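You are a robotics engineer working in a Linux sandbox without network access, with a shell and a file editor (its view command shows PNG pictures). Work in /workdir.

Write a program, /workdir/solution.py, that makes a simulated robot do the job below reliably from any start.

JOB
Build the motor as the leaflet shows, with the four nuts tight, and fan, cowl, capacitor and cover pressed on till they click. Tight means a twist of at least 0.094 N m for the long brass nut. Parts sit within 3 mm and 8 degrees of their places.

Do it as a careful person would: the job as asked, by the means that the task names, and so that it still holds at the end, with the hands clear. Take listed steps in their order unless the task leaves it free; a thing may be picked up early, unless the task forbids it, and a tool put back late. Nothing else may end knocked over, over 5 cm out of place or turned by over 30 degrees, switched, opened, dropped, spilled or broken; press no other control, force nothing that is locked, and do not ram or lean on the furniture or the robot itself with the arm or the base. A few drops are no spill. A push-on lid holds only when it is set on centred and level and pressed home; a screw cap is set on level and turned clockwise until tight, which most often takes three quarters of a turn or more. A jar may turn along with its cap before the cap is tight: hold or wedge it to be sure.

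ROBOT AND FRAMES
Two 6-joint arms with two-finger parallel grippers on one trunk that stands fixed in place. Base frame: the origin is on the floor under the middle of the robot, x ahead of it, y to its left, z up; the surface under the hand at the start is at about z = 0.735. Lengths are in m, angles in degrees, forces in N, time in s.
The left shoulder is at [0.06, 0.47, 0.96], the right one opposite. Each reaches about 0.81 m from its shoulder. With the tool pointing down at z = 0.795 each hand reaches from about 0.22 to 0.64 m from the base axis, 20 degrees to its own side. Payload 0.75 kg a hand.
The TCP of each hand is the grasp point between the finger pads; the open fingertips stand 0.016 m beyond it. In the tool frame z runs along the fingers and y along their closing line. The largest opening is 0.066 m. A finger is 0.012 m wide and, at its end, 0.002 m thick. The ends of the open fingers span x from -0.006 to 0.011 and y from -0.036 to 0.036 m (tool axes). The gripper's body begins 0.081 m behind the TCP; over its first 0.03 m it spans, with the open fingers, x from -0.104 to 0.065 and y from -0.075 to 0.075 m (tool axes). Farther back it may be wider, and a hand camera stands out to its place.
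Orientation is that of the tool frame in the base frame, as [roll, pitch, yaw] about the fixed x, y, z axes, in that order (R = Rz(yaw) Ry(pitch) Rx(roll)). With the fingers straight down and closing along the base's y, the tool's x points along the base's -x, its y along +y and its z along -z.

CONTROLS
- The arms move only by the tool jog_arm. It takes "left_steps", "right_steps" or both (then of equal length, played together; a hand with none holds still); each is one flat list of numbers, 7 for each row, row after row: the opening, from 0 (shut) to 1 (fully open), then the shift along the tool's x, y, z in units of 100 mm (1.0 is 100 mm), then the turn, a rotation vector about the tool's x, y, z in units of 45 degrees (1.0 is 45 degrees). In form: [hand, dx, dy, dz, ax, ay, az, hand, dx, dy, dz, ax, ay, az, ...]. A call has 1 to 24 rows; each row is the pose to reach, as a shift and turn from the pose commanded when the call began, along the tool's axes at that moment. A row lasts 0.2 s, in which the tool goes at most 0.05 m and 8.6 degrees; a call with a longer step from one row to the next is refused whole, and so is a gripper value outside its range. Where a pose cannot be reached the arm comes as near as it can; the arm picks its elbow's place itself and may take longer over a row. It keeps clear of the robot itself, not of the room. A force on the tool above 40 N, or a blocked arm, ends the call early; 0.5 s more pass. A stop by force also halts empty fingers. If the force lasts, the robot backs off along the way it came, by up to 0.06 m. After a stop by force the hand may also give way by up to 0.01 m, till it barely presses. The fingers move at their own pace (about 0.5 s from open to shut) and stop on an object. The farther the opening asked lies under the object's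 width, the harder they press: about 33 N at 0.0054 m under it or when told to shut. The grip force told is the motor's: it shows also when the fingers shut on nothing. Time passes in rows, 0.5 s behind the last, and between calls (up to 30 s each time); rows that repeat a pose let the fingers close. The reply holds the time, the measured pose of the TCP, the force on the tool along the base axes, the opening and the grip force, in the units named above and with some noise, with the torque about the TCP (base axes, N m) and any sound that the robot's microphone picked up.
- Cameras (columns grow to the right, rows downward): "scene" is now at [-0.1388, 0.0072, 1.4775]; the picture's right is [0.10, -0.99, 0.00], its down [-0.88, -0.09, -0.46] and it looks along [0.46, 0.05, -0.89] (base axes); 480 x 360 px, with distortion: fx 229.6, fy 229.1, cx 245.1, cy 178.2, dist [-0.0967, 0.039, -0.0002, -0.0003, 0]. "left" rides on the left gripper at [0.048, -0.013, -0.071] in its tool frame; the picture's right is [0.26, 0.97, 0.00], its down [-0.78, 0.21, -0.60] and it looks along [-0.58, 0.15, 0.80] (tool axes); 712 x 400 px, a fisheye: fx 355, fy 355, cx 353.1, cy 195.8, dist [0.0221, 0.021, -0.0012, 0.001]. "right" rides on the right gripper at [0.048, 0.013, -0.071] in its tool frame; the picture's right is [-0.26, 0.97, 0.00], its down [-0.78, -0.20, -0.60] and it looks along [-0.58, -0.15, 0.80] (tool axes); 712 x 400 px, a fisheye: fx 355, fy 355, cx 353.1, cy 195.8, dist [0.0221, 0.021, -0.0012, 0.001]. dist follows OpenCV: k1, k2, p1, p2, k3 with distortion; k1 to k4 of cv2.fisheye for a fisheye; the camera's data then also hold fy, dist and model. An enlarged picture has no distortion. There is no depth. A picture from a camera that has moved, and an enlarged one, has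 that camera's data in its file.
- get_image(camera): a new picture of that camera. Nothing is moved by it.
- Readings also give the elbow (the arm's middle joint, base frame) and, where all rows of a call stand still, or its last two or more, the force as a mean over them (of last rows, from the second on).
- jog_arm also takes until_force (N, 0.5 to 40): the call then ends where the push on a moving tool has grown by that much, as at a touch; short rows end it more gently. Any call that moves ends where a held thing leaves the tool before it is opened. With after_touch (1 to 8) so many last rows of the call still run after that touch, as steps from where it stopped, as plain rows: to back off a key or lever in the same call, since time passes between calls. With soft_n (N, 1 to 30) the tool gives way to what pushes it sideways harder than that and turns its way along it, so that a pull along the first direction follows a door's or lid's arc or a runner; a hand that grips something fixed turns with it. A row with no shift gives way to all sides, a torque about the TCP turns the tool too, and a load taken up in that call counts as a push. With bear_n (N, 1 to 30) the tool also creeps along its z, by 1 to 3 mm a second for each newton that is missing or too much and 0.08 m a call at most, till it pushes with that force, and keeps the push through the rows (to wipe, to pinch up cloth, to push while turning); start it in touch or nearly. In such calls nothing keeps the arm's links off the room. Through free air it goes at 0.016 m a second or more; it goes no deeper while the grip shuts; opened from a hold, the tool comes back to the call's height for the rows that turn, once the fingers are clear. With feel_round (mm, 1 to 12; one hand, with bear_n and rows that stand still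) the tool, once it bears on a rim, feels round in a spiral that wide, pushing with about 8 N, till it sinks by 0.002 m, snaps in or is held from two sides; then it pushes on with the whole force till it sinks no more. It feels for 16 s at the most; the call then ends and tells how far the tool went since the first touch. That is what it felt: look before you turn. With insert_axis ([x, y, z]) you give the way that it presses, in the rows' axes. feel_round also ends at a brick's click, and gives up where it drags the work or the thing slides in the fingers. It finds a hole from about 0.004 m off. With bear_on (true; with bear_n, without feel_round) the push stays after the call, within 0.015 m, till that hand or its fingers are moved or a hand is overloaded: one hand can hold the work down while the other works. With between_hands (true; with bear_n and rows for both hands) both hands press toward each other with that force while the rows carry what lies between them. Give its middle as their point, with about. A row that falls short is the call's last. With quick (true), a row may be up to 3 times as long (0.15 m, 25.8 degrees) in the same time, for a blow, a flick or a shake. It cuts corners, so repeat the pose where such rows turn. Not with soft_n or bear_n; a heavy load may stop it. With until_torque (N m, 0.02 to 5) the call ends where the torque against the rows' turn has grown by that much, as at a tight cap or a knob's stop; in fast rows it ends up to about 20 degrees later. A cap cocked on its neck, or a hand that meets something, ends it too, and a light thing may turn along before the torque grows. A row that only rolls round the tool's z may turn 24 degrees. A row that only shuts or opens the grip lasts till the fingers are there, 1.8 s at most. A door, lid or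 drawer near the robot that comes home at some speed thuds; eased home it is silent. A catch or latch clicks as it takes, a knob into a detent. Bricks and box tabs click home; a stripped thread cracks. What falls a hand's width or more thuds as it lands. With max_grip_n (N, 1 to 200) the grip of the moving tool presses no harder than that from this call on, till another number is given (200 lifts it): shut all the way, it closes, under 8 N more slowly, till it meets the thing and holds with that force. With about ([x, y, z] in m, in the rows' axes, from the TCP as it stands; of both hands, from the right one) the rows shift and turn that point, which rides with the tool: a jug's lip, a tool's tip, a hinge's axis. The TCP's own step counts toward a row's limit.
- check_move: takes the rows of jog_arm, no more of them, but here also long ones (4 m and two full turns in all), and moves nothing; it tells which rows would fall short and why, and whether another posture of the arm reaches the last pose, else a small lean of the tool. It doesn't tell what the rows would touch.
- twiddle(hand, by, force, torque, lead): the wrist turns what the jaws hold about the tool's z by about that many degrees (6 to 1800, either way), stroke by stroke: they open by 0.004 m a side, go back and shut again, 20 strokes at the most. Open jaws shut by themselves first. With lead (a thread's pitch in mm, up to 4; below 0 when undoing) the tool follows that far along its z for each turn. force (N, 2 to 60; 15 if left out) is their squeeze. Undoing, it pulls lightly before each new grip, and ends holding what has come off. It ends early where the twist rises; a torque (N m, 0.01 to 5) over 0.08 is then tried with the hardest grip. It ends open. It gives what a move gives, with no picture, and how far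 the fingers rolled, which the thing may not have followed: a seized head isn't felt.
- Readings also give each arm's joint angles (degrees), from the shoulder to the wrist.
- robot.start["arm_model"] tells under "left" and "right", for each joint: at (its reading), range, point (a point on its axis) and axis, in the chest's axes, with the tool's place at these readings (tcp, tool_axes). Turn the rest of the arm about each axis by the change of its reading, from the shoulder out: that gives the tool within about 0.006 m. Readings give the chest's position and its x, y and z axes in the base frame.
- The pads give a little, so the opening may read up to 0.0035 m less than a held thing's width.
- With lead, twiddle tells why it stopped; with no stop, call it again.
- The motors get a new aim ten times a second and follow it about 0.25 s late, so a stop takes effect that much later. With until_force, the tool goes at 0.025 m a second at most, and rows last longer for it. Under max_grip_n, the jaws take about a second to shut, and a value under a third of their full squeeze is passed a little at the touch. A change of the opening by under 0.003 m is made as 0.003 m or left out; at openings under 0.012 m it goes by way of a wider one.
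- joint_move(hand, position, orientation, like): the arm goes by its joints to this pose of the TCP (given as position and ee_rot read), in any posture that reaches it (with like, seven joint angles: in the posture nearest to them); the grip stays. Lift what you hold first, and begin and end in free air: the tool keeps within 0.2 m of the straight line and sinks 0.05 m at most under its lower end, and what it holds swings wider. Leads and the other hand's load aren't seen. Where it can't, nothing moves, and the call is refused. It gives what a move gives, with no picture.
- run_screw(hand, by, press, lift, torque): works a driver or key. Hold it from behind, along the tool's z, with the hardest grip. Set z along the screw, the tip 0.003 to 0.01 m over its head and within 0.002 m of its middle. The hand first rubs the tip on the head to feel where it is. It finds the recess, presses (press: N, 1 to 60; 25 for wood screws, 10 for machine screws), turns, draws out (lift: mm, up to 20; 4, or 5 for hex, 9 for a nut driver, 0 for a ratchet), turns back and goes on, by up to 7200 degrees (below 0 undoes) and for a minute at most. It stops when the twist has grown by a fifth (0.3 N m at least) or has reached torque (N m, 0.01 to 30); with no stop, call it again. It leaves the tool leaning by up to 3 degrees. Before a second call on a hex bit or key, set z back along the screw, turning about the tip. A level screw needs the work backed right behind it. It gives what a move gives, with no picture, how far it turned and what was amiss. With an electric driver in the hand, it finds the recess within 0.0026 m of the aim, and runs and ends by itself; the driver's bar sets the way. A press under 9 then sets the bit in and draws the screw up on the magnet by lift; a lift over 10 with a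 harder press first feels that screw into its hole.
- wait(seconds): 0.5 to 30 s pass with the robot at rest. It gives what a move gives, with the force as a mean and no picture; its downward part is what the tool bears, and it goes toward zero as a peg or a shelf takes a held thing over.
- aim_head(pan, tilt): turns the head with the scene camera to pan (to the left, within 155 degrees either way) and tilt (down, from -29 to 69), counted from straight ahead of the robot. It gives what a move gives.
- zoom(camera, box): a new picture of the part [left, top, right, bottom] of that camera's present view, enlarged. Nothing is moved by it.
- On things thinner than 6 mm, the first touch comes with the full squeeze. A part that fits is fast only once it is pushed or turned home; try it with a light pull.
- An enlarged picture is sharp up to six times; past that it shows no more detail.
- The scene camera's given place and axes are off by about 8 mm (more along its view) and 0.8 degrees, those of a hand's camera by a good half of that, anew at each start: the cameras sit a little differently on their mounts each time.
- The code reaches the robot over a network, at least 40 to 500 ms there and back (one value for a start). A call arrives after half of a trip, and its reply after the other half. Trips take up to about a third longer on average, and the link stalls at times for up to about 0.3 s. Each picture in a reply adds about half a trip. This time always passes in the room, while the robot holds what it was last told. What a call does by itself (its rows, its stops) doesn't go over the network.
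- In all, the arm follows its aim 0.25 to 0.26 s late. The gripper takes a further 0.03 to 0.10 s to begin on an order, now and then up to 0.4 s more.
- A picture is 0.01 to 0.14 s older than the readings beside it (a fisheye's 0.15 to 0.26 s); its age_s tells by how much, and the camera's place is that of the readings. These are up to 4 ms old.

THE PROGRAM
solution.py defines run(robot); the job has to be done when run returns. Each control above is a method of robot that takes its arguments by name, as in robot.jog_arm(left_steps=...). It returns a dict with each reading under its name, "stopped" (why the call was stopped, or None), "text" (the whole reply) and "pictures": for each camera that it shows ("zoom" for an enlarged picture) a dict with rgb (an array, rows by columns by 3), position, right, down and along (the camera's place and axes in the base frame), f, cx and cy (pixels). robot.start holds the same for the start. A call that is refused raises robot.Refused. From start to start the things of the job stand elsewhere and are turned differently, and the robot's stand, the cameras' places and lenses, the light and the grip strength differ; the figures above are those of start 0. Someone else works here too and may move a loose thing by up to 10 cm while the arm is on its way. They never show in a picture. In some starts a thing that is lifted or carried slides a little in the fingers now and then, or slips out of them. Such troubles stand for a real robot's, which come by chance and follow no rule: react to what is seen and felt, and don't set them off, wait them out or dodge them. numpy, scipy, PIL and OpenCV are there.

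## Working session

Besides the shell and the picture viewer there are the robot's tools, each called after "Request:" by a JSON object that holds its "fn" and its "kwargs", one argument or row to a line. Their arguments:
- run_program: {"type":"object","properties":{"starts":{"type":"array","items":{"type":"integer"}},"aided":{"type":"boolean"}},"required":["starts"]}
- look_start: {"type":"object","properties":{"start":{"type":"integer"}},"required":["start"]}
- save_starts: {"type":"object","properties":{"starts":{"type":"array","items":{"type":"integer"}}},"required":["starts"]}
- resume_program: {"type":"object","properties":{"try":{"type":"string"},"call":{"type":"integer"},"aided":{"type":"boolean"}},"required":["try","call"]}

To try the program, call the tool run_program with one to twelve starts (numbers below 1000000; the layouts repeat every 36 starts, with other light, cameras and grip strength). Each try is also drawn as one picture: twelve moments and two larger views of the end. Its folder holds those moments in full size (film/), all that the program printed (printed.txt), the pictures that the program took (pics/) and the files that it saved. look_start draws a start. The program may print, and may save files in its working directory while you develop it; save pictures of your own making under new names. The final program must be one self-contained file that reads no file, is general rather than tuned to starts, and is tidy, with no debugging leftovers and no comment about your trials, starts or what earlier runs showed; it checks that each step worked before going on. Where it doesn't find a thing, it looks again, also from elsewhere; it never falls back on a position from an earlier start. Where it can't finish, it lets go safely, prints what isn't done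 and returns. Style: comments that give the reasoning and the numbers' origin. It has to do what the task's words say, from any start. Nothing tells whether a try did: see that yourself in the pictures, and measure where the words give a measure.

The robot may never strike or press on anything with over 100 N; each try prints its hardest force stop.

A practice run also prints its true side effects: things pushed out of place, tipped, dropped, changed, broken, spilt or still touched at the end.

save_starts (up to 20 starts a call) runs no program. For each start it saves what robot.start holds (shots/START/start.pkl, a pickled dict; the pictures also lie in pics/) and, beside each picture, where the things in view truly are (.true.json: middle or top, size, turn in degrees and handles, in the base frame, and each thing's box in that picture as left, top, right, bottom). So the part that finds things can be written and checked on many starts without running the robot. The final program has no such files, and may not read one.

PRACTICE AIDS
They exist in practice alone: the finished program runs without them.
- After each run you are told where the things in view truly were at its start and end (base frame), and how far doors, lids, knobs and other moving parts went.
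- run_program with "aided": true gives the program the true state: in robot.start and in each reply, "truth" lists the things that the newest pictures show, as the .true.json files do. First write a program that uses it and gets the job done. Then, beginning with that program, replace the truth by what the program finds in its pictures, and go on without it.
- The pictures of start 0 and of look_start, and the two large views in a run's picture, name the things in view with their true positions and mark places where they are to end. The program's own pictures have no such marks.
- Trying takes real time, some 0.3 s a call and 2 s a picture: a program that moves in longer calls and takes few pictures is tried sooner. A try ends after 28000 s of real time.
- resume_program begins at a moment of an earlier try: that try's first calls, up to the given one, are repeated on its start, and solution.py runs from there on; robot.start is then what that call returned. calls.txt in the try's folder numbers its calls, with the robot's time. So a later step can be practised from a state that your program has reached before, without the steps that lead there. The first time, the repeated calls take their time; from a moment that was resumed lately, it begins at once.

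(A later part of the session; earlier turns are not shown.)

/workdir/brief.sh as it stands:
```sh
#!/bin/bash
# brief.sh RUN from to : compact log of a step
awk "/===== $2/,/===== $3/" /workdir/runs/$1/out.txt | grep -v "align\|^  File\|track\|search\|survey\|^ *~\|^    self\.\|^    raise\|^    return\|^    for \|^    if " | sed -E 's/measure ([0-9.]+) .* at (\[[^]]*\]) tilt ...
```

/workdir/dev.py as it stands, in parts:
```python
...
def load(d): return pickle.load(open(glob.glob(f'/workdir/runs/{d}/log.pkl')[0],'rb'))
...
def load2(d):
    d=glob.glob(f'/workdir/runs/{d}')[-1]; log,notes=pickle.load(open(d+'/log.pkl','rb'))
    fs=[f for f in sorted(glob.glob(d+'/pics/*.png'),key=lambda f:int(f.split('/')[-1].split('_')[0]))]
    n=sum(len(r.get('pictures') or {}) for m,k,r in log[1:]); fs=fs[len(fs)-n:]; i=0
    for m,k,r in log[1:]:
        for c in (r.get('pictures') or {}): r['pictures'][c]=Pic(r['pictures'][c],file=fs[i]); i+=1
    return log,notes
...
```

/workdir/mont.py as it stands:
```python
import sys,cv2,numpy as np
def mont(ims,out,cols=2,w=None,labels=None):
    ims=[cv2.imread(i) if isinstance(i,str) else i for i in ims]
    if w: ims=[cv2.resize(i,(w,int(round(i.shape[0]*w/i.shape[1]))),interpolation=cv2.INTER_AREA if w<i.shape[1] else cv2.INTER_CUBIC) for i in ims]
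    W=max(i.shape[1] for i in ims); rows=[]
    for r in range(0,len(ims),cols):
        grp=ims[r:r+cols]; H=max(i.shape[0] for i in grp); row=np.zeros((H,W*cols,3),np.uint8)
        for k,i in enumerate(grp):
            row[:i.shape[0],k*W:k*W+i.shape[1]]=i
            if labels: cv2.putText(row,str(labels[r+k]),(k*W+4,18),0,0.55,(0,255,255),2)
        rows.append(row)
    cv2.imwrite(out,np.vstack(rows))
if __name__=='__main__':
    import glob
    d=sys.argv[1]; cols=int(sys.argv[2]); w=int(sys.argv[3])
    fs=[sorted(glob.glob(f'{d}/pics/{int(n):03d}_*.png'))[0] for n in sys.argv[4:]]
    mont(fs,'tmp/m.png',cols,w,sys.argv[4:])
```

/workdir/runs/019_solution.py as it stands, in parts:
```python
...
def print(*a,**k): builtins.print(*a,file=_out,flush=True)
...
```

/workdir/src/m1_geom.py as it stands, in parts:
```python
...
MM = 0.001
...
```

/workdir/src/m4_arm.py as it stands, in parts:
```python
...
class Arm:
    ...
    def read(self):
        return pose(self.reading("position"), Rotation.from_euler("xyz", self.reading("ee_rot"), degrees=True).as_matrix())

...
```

View /workdir/runs/020_start25/film.png

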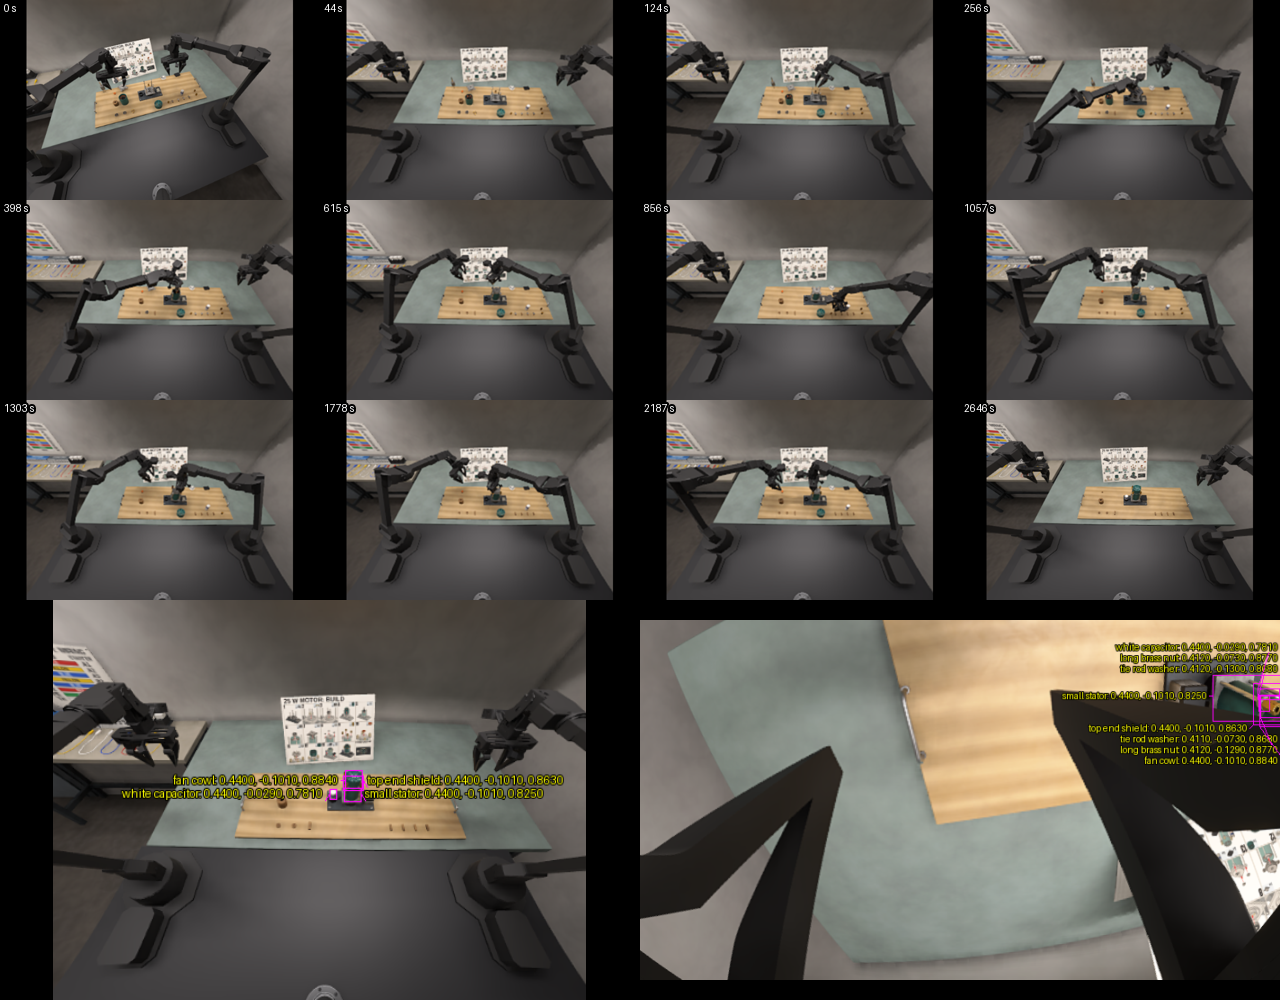

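```bash
cd /workdir && cat jl.py; cat > tmp/t10.py <<'EOF'
from dev import *
import re
for s in range(20,32):
    log,notes=load(f'020_start{s}')
    t=open(f'runs/020_start{s}/out.txt').read()
    z=np.array([[float(x) for x in m.split()] for m in re.findall(r'stroke z \S+ \[[^]]*\] \[([^]]*)\]',t)])
    o=[]
    for side in('left','right'):
        N=[k for _,tag,k in notes if tag=='close_in' and k['side']==side]
        F=np.array([k['axes']@k['first'] for k in N if k['attempt']==0])/MM; Ms=np.array([k['axes']@k['miss'] for k in N])/MM
        o.append(f"{side[0]} n{len(N)} tries {len(N)/len(F):.2f} first {F.mean(0).round(1)} miss {Ms.mean(0).round(1)} sd {Ms.std(0).round(1)}")
    print(s,'stroke dz %.1f +- %.1f max %.1f'%(z[:,2].mean(),z[:,2].std(),z[:,2].max()),' | '.join(o))
EOF
python3 - < tmp/t10.py
```

```text
"""python3 jl.py RUN side i0 i1: joints per call"""
from dev import *
log,notes=load(sys.argv[1]); side=sys.argv[2]
class L: pass
a=Arm.__new__(Arm); a.side=side; a.load=None
for i in range(int(sys.argv[3]),min(len(log),int(sys.argv[4])+1)):
    m,k,r=log[i]
    if side+'_position' not in r or m in('zoom','get_image'): continue
    q=jr(side,r); q2=joints_for(side,tr(side,r))
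    print(i,m[:4],len(k.get(side+'_steps',[]))//7,'t%.0f'%r['time_s'],np.round(q/DEG,1),r[side+'_position'],r[side+'_contact_force'],'sag %.2f'%(a.sag(q2,4.3)[1]/DEG) if q2 is not None else None,(r.get('stopped') or '')[:50])
20 stroke dz 0.0 +- 1.4 max 4.3 l n24 tries 1.85 first [-0.5  0.3  1. ] miss [0.1 0.1 0.4] sd [0.9 0.7 1.1] | r n82 tries 1.82 first [ 0.1 -0.9  0.8] miss [-0.  -0.2  0.3] sd [0.6 0.7 0.9]
21 stroke dz -2.8 +- 1.6 max 0.2 l n67 tries 1.81 first [-0.3  0.1 -0.6] miss [-0.1  0.  -0.2] sd [0.6 0.7 1.1] | r n23 tries 1.77 first [-0.2  0.3  1.2] miss [ 0.1 -0.2  0.4] sd [0.6 0.8 1.3]
22 stroke dz -1.1 +- 0.9 max 0.8 l n21 tries 1.24 first [-0.4  0.5  0.8] miss [-0.   0.   0.3] sd [0.4 0.4 0.7] | r n60 tries 1.43 first [ 0.5  0.4 -2. ] miss [ 0.2  0.3 -0.5] sd [0.4 0.5 1.1]
23 stroke dz 1.0 +- 1.0 max 3.0 l n37 tries 1.61 first [0.2 0.3 0.6] miss [-0.1  0.1  0.4] sd [0.5 0.8 2.1] | r n80 tries 2.29 first [-0.2 -2.   2. ] miss [-0.  -0.4  0.6] sd [0.7 0.8 1.1]
24 stroke dz -0.8 +- 1.0 max 1.4 l n52 tries 1.93 first [-0.5 -1.  -0.9] miss [-0.3 -0.3 -0.2] sd [0.7 0.8 0.9] | r n57 tries 1.84 first [ 0.1 -0.3 -0.5] miss [ 0.  -0.  -0.1] sd [0.7 0.6 1.1]
25 stroke dz -0.9 +- 1.0 max 2.3 l n25 tries 1.92 first [-0.5  0.6  0.6] miss [-0.   0.4  1.4] sd [0.5 0.9 2.1] | r n77 tries 1.64 first [ 0.4 -0.5 -1.1] miss [ 0.2 -0.1 -0.3] sd [0.6 0.5 0.8]
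26 stroke dz 0.1 +- 0.9 max 1.9 l n54 tries 1.86 first [0.1 0.4 0.4] miss [0.  0.1 0. ] sd [0.8 0.8 1.1] | r n65 tries 2.17 first [-0.3 -1.5 -0.1] miss [-0.2 -0.3  0.2] sd [0.7 0.6 0.9]
27 stroke dz 3.3 +- 1.2 max 7.0 l n46 tries 1.64 first [ 0.8 -0.1  1.5] miss [0.  0.1 0.6] sd [0.5 0.8 1.6] | r n72 tries 1.53 first [-0.2 -0.2  1.8] miss [-0.1 -0.1  0.6] sd [0.5 0.6 0.9]
28 stroke dz -0.4 +- 0.8 max 1.7 l n11 tries 1.57 first [-0.5  0.5  2.4] miss [-0.   0.4  1.1] sd [0.4 0.9 1.7] | r n65 tries 1.33 first [ 0.3 -0.1  0.2] miss [0.  0.  0.2] sd [0.4 0.5 0.8]
29 stroke dz -0.9 +- 1.8 max 5.5 l n16 tries 1.33 first [0.  0.1 1.6] miss [-0.2  0.2  0.6] sd [0.5 0.6 0.9] | r n78 tries 1.95 first [0.7 0.9 0.3] miss [0.3 0.3 0.1] sd [0.5 0.7 0.7]
30 stroke dz 1.1 +- 1.5 max 3.6 l n77 tries 1.97 first [0.9 1.8 3.3] miss [0.3 0.6 1.1] sd [0.6 0.6 1. ] | r n36 tries 1.71 first [-1.3 -0.5  2.9] miss [-0.3 -0.1  1. ] sd [0.6 0.6 0.9]
31 stroke dz -1.0 +- 0.9 max 0.9 l n60 tries 1.82 first [-0.4 -0.1  0.2] miss [-0.3 -0.1  0.2] sd [0.8 0.5 0.8] | r n40 tries 1.67 first [ 0.  -0.3  0.2] miss [ 0.  -0.4 -0.1] sd [0.6 0.6 0.8]
```

```bash
cd /workdir && (nohup sh -c 'for r in 20 23 28; do python3 replay.py 020_start$r; done' > tmp/rpa.txt 2>&1 &); (nohup sh -c 'for r in 21 29; do python3 replay.py 020_start$r; done' > tmp/rpb.txt 2>&1 &); ./brief.sh 020_start29 washers nuts 100 | cut -c1-900 | tail -n 12; python3 showv.py 020_start29 1 1 | grep -i "washer\|patch" | sed -n 1,200p | awk '{printf "%s ", $1}' | cut -c1-900
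```

```text
carry washer right lean 0 head 53 cost 0.0|m 0.8 [-28.8 -26.0 161.8] 1.3|m 0.8 [-28.1 -26.9 131.5] 0.9|m 0.6 [-27.1 -27.8 135.3] 4.6
t=880 the washer has shifted in the fingers|m 0.8 [-26.4 -27.7 145.1] 5.1
carry washer right lean 0 head 45 cost 0.0|m 0.6 [-28.7 -26.2 162.5] 0.1|m 0.7 [-28.0 -27.6 134.6] 3.5|m 0.7 [-27.9 -27.8 129.6] 2.6|m 0.9 [-27.5 -27.6 119.0] 1.8
plan t=910 washer right lean 0 head 113 cost 0.4|L [(0.85)] [ 0.4 0.1 -0.0] at [-129.5 -245.8 7.9] tilt 0.1
plan t=923 washer right lean 0 head 113 cost 0.4|G [ 0.0 -1.3 0.6] w 14.3 force 11.0|m 0.8 [-127.7 -246.3 38.8] 0.7
carry washer right lean 0 head 45 cost 0.0|m 0.8 [-30.3 30.7 161.9] 0.5|m 0.8 [-28.1 28.4 135.4] 1.8|m 0.7 [-27.4 29.0 130.6] 1.8|m 0.9 [-27.7 28.4 119.2] 0.5
plan t=972 washer left lean 50 head -52 cost 4.8|L [(0.0), (-0.08), (-0.12), (-0.12)] [15.0 -2.5 -0. ] at [108.5 90.1 0.0] tilt 0.3
t=982 the washer is not where it was
t=1076 no washer is to be seen
t=1188 no washer is to be seen
t=1297 no washer is to be seen
t=1408 no washer is to be seen|FAILED washers Trouble('no washer is to be seen')|Traceback (most recent call last):|<run_path>.Trouble: no washer is to be seen||===== nuts t=1413 call 667|
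```

```bash
cd /workdir && grep -n "survey: missing" runs/020_start29/out.txt | cut -c1-700 | head -4; cat showv.py | head -30; python3 showv.py 020_start29 1 1 | head -3 | cut -c1-1500
```

```text
17:survey: missing [] [('stato', [159, 203, -1], 20), ('cowl', [144, -301, 0], 0), ('cover', [-50, -330, 0], 2), ('fan', [-153, -93, 0], 0), ('capac', [-82, -172, 0], 1), ('nut', [94, -30, 0], 1), ('nut', [-12, -153, 0], 1), ('nut', [128, -368, 0], 1), ('nut', [59, -161, 0], 1), ('beari', [-125, 220, 6], 0), ('beari', [-125, 280, 6], 0), ('sling', [85, 280, 6], 0), ('wave ', [-125, 160, 8], 0), ('washe', [-130, -150, 8], 0), ('washe', [-130, -198, 8], 0), ('washe', [-130, -246, 8], 0), ('washe', [94, 93, 0], 0), ('rotor', [66, 358, 0], 0), ('top e', [120, 85, 0], 0)]
65:survey: missing [] [('stato', [136, 211, -1], 1), ('cowl', [144, -301, 0], 0), ('cover', [-50, -330, 0], 2), ('fan', [-153, -93, 0], 0), ('capac', [-82, -172, 0], 1), ('nut', [94, -30, 0], 1), ('nut', [-12, -153, 0], 1), ('nut', [128, -368, 0], 1), ('nut', [59, -161, 0], 1), ('beari', [-125, 220, 6], 0), ('sling', [85, 280, 6], 0), ('washe', [-130, -150, 8], 0), ('washe', [-130, -198, 8], 0), ('washe', [-130, -246, 8], 0), ('washe', [94, 93, 0], 0), ('top e', [120, 85, 0], 0), ('rotor', [66, 358, 0], 0)]
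256:survey: missing ['washer'] [('cowl', [144, -301, 0], 0), ('cover', [-50, -330, 0], 2), ('fan', [-153, -93, 0], 0), ('capac', [-82, -172, 0], 1), ('nut', [-12, -153, 0], 1), ('nut', [128, -368, 0], 1), ('nut', [59, -161, 0], 1), ('sling', [85, 280, 6], 0), ('nut', [94, -30, 0], 1)]
268:survey: missing ['washer'] [('cowl', [144, -301, 0], 0), ('cover', [-50, -330, 0], 2), ('fan', [-153, -93, 0], 0), ('capac', [-82, -172, 0], 1), ('nut', [-12, -153, 0], 1), ('nut', [128, -368, 0], 1), ('nut', [59, -161, 0], 1), ('sling', [85, 280, 6], 0), ('nut', [94, -30, 0], 1)]
"""[RAW=1|BASE=1] python3 showv.py RUN cols width i|i-j ...: views noted between calls with the fitted model"""
from dev import *
import os
KINDS={k.name:k for k in globals().values() if isinstance(k,Kind)}
def views_in(log,notes):
    pend=[]; out={}; used=set()
    pics=[i for i,l in enumerate(log) if l[2].get('pictures') and l[0] in('zoom','get_image')]
    vs=[n for n in notes if n[1] in('view','measure')]
    for j,n in enumerate(vs):
        if n[1]=='view':
            later=sum(1 for m in vs[j+1:j+3] if m[1]=='view' and m[0]==n[0]); i=[p for p in pics if p<=n[0]][-1-later]
            n=(i,n[1],n[2]); pend.append(n); out[i]=(n,n[2]['camera'],n[2]['T'],None)
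        else:
            for v,c in zip(pend[-len(n[2]['cameras']):],n[2]['cameras']): out[v[0]]=(v,c,n[2]['T'],n[2]['agree'])
    return out
if __name__=='__main__':
    log,notes=load2(sys.argv[1]); cols,w=int(sys.argv[2]),int(sys.argv[3]); ims=[];lab=[]; out=views_in(log,notes)
    if len(sys.argv)==4: print(' '.join(f"{i}:{v[0][2]['kind'][:3]}" for i,v in out.items())); sys.exit()
    for i in [i for a in sys.argv[4:] for i in out if int(a.split('-')[0])<=i<=int(a.split('-')[-1])]:
        n,c,T,ag=out[i]; v=noted_view(log,n); v.camera=c
        items=[] if os.environ.get('RAW') else [(KINDS[n[2]['kind']].shape,T),(BASE,np.eye(4)) if os.environ.get('BASE') else (fingers(n[2]['width']),n[2]['tool'])]
        ims.append(paint(v,items,gamma=.7)); lab.append(f"{i} {n[2]['kind'][:6]} {ag or 0:.2f}")
    mont(ims,'tmp/m.png',cols,w,lab)
66:top 69:rot 71:pat 73:wav 83:wav 90:wav 91:wav 95:wav 96:wav 101:wav 102:wav 109:bea 116:bea 123:bea 124:bea 134:bea 135:bea 137:bea 138:bea 142:bea 143:bea 149:sta 171:top 174:rot 177:sta 185:sta 189:sta 203:sta 209:sta 216:sta 217:sta 227:sta 228:sta 235:sta 236:sta 242:rot 249:rot 255:rot 256:rot 260:rot 261:rot 275:rot 276:rot 282:bea 292:bea 296:bea 297:bea 298:rot 299:rot 303:bea 304:bea 317:bea 318:bea 324:top 338:top 343:top 344:top 354:top 355:top 366:top 367:top 372:was 382:was 387:was 388:was 398:was 399:was 401:was 402:was 406:was 407:was 412:was 422:was 427:was 428:was 435:was 436:was 440:was 441:was 443:was 446:was 447:was 457:was 458:was 460:was 461:was 465:was 466:was 471:was 481:was 486:was 487:was 494:was 495:was 497:was 498:was 502:was 503:was 507:was 518:nut 520:was 523:pat 526:pat 529:pat 532:pat 535:pat 538:pat 541:pat 544:pat 555:nut 559:was 563:pat 566:pat 569:pat 572:pat 575:pat 578:pat 581:pat 584:pat 595:nut 597:was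 600:pat 602:was 604:was 607:pat 610:pat 613:pat 616:pat 619:pat 622:pat 625:pat 636:nut 640:was 644:pat 647:pat 650:pat 653:pat 656:pat 659:pat 662:pat 665:pat 668:nut 675:nut 680:nut 681:nut 688:nut 689:nut 695:nut 696:nut 701:nut 702:nut 731:nut 732:nut 758:nut 759:nut 773:nut 774:nut 782:nut 789:nut 794:nut 795:nut 805:nut 806:nut 811:nut 812:nut 817:nut 818:nut 847:nut 848:nut 874:nut 875:nut 887:nut 888:nut 930:nut 931:nut 937:nut 938:nut 946:nut 947:nut 992:nut 993:nut 1001:nut 1011:nut 1016:nut 1017:nut 1024:nut 1025:nut 1031:nu
```

```bash
cd /workdir && cat > tmp/t11.py <<'EOF'
from dev import *
log,notes=load2('020_start29')
ims=[];lab=[]
for i,(m,k,r) in enumerate(log[:66]):
    if m=='zoom' and k['camera']=='scene': ims.append(r['pictures']['zoom']['rgb'][:,:,::-1]); lab.append(str(i))
ims=ims[-8:]; lab=lab[-8:]
for i in (520,541,544,584): ims.append(log[i][2]['pictures']['zoom']['rgb'][:,:,::-1]); lab.append(str(i))
mont(ims,'tmp/m.png',4,400,lab)
EOF
python3 - < tmp/t11.py; sed -n 240,256p runs/020_start29/out.txt | cut -c1-100
```

```text
    align 0.76 0.75 [-0.03 -0.05  0.34] [ 0.02 -0.02  0.35]
    align 0.33 0.62 [ 0.67 -0.08 -0.18] [ 0.25 -1.06  1.16]
   measure 0.93 [ 0.29  0.48 -0.25] [ 0.47 -0.27 45.  ] at [-27.71  28.48 119.25] tilt 0.5
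  plan t=972 washer left lean 50 head -52 cost 4.8
   locate [np.float64(0.0), np.float64(-0.08), np.float64(-0.12), np.float64(-0.12)] [15.05 -2.53 -0
  t=982 the washer is not where it was
  search nut [ 94.08 -29.92   8.88]
  search washer [93.51 92.63  1.05]
  search patch of the bench [ 80. 110.   0.]
  search patch of the bench [  80. -110.    0.]
  search patch of the bench [-100.  110.    0.]
  search patch of the bench [-100. -110.    0.]
  search patch of the bench [ 80. 330.   0.]
  search patch of the bench [  80. -330.    0.]
  search patch of the bench [-100.  330.    0.]
  search patch of the bench [-100. -330.    0.]
survey: missing ['washer'] [('cowl', [144, -301, 0], 0), ('cover', [-50, -330, 0], 2), ('fan', [-153
```

View /workdir/tmp/m.png

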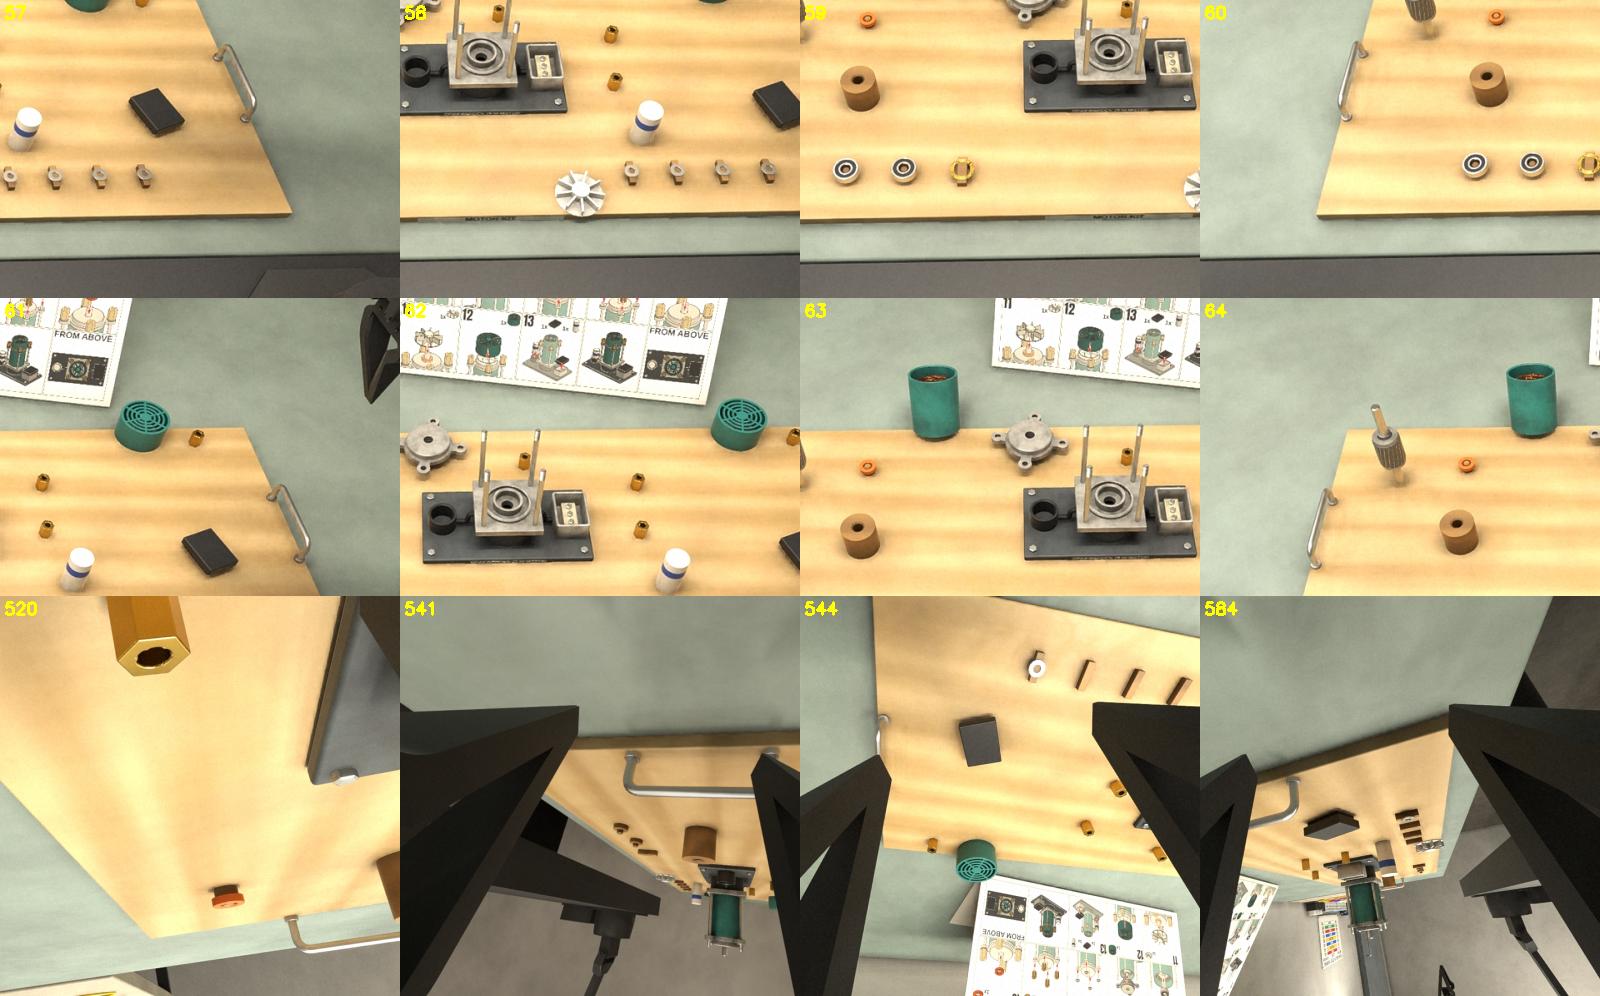

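```bash
cd /workdir && grep -n "survey: missing\|search\|t=.*where\|locate\|plan t" runs/020_start26/out.txt | sed -n 1,62p | sed -E "s/np.float64//g; s/\('(cowl|cover|fan|capac|nut|beari|sling|wave |washe)', [^)]*\),? ?//g" | cut -c1-210; python3 showv.py 020_start26 1 1 | cut -c1-700
```

```text
14:  search rotor [131.1  344.91  63.31]
15:  search rotor [234.92 195.68   3.36]
16:  search rotor [-167.8   252.18   63.39]
17:  search patch of the bench [-100.  330.    0.]
18:  search patch of the bench [ 80. 330.   0.]
19:  search patch of the bench [-100.  110.    0.]
20:  search patch of the bench [ 80. 110.   0.]
21:  search patch of the bench [-100. -110.    0.]
22:  search patch of the bench [  80. -110.    0.]
23:  search rotor [232.57 184.56   3.86]
24:  search patch of the bench [-100. -330.    0.]
25:survey: missing [] [('stato', [35, 159, -1], 0), ('top e', [-135, -51, 0], 0), ('rotor', [-175, -317, 3], 87)]
27:  plan t=181 wave spring left lean 40 head -45 cost 6.0
28:   locate [(0.97)] [ 0.3  -0.03 -0.14] [-0.17 -0.2  61.31] at [-124.7   159.97    7.86] tilt 0.3
29:  plan t=201 wave spring left lean 40 head -45 cost 6.1
47:  plan t=263 bearing left lean 35 head -45 cost 6.4
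48:   locate [(0.81)] [0.73 0.35 0.2 ] [-0.2   0.37 -0.  ] at [-124.27  220.35    6.2 ] tilt 0.4
49:  plan t=285 bearing left lean 35 head -45 cost 6.5
67:  plan t=332 stator left lean 25 head -90 cost 1.8
68:   locate [(0.13), (0.06), (0.27), (0.01)] [ -7.58 -44.81  30.72] [ 31.59 108.88 108.99] at [ 27.03 114.46  30.02] tilt 90.0
69:  t=348 the stator is not where it was
70:  search stator [ 98.66 218.36  35.66]
71:survey: missing [] [('top e', [-135, -51, 0], 0), ('stato', [98, 218, 0], 1), ('rotor', [245, 203, 3], 91)]
72:  plan t=368 stator left lean 25 head -90 cost 1.7
73:   locate [(0.81)] [ 0.45 -0.37 -0.36] [ 0.01 -0.39 -0.  ] at [ 98.78 218.01  -0.7 ] tilt 0.1
74:  plan t=374 stator left lean 25 head -90 cost 1.7
94:   locate [(0.19), (0.09), (0.15), (0.05)] [-1.05  2.39  0.08] [ 0.01 -0.   -2.12] at [244.02 205.61   3.33] tilt 91.0
95:  t=434 the rotor is not where it was
96:  search rotor [240.29 266.54   2.18]
97:  search rotor [131.14 344.96  63.29]
98:  search rotor [234.86 195.66   3.45]
99:  search rotor [-165.7   251.46   63.51]
100:  search rotor [ -89.43 -317.28   63.38]
101:  search patch of the bench [ 80. 330.   0.]
102:  search patch of the bench [ 80. 110.   0.]
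103:  search patch of the bench [-100.  330.    0.]
104:  search patch of the bench [-100.  110.    0.]
105:  search patch of the bench [  80. -110.    0.]
106:  search patch of the bench [-100. -110.    0.]
107:  search patch of the bench [  80. -330.    0.]
108:  search patch of the bench [-100. -330.    0.]
109:survey: missing [] [('top e', [-135, -51, 0], 0), ('rotor', [-174, -441, 3], 87)]
110:   locate [(0.15), (0.05), (0.08), (0.13)] [-7.18 -8.67 -0.  ] [ 0.   -0.13  0.93] at [-180.98 -449.68    3.36] tilt 87.5
111:  t=585 the rotor is not where it was
112:  search rotor [-237.23 -441.      6.25]
113:  search rotor [236.1  195.36   2.25]
114:  search rotor [131.12 344.94  63.3 ]
115:  search rotor [-168.01  252.32   63.34]
116:  search rotor [ -54.98 -337.62   14.45]
117:  search patch of the bench [-100. -330.    0.]
118:  search patch of the bench [  80. -330.    0.]
119:  search patch of the bench [-100. -110.    0.]
120:  search patch of the bench [  80. -110.    0.]
121:  search patch of the bench [-100.  110.    0.]
122:  search rotor [228.92 158.26   4.08]
123:  search patch of the bench [ 80. 110.   0.]
124:  search patch of the bench [-100.  330.    0.]
125:  search patch of the bench [ 80. 330.   0.]
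126:  search rotor [171.09 165.83   3.38]
127:survey: missing ['rotor'] [('top e', [-135, -51, 0], 0), ]
129:  search rotor [-237.23 -441.      6.25]
130:  search rotor [131.13 344.95  63.3 ]
66:rot 68:rot 70:rot 72:pat 74:pat 76:pat 78:pat 81:pat 83:pat 86:rot 89:pat 93:wav 100:wav 107:wav 108:wav 112:wav 113:wav 126:wav 127:wav 131:wav 132:wav 139:bea 146:bea 153:bea 154:bea 161:bea 162:bea 164:bea 165:bea 169:bea 170:bea 177:sta 188:sta 190:sta 196:sta 203:sta 204:sta 211:sta 212:sta 216:sta 217:sta 224:sta 225:sta 231:rot 242:rot 244:rot 246:rot 248:rot 251:rot 254:pat 256:pat 258:pat 260:pat 263:pat 265:pat 267:pat 269:pat 271:rot 282:rot 285:rot 287:rot 289:rot 292:rot 295:pat 297:pat 299:pat 301:pat 304:pat 306:rot 308:pat 310:pat 312:pat 314:rot 325:rot 328:rot 330:rot 332:rot 335:rot 338:pat 340:rot 342:rot 344:pat 346:pat 348:pat 351:pat 353:pat 355:rot 365:rot 372:rot 
```

```bash
cd /workdir && ls && ls src && wc -l src/*.py && cp -r src src_v7 && cat tmp/rpa.txt | tail -30 | cut -c1-200; cat tmp/rpb.txt | tail -30 | cut -c1-200; ps aux | grep python | head
```

```text
an1.py
an10.py
an11.py
an2.py
an3.py
an4.py
an5.py
an6.py
an7.py
an8.py
an9.py
ba0.py
ba1.py
base1.py
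boxfit.py
brief.sh
build.py
ci.py
dev.py
devlog.py
ed.py
ef.py
exp1.py
exp10.py
exp11.py
exp2.py
exp3.py
exp4.py
exp5.py
exp6.py
exp7.py
exp8.py
exp9.py
fing.py
jl.py
kerr.py
kfit.py
kfit2.py
kin.py
lib0.py
mock.py
mont.py
parts1.py
pics
plant.py
plant2.py
plant3.py
pr.sh
prof.py
replay.py
runs
sagfit.py
setup0.py
shots
showv.py
solution.py
src
src_v1
src_v2
src_v3
src_v4
src_v5
src_v6
st2.py
start0
stiff.py
surv.py
tmp
tr.py
trk.py
wstat.py
m1_geom.py
m2_vision.py
m3_shapes.py
m4_arm.py
m5_plan.py
m6_find.py
m7_setup.py
m8_look.py
m9_a_fit.py
m9_b_job.py
   129 src/m1_geom.py
   291 src/m2_vision.py
   180 src/m3_shapes.py
   307 src/m4_arm.py
   609 src/m5_plan.py
   209 src/m6_find.py
    92 src/m7_setup.py
   248 src/m8_look.py
   372 src/m9_a_fit.py
   147 src/m9_b_job.py
  2584 total
agent    11971  0.0  0.1   5260  4120 ?        S    11:32   0:00 sh -c for r in 20 23 28; do python3 replay.py 020_start$r; done
agent    11973  0.0  0.1   5260  4204 ?        S    11:32   0:00 sh -c for r in 21 29; do python3 replay.py 020_start$r; done
agent    12094  0.0  0.0   4320  2676 ?        S    11:33   0:00 grep python
```

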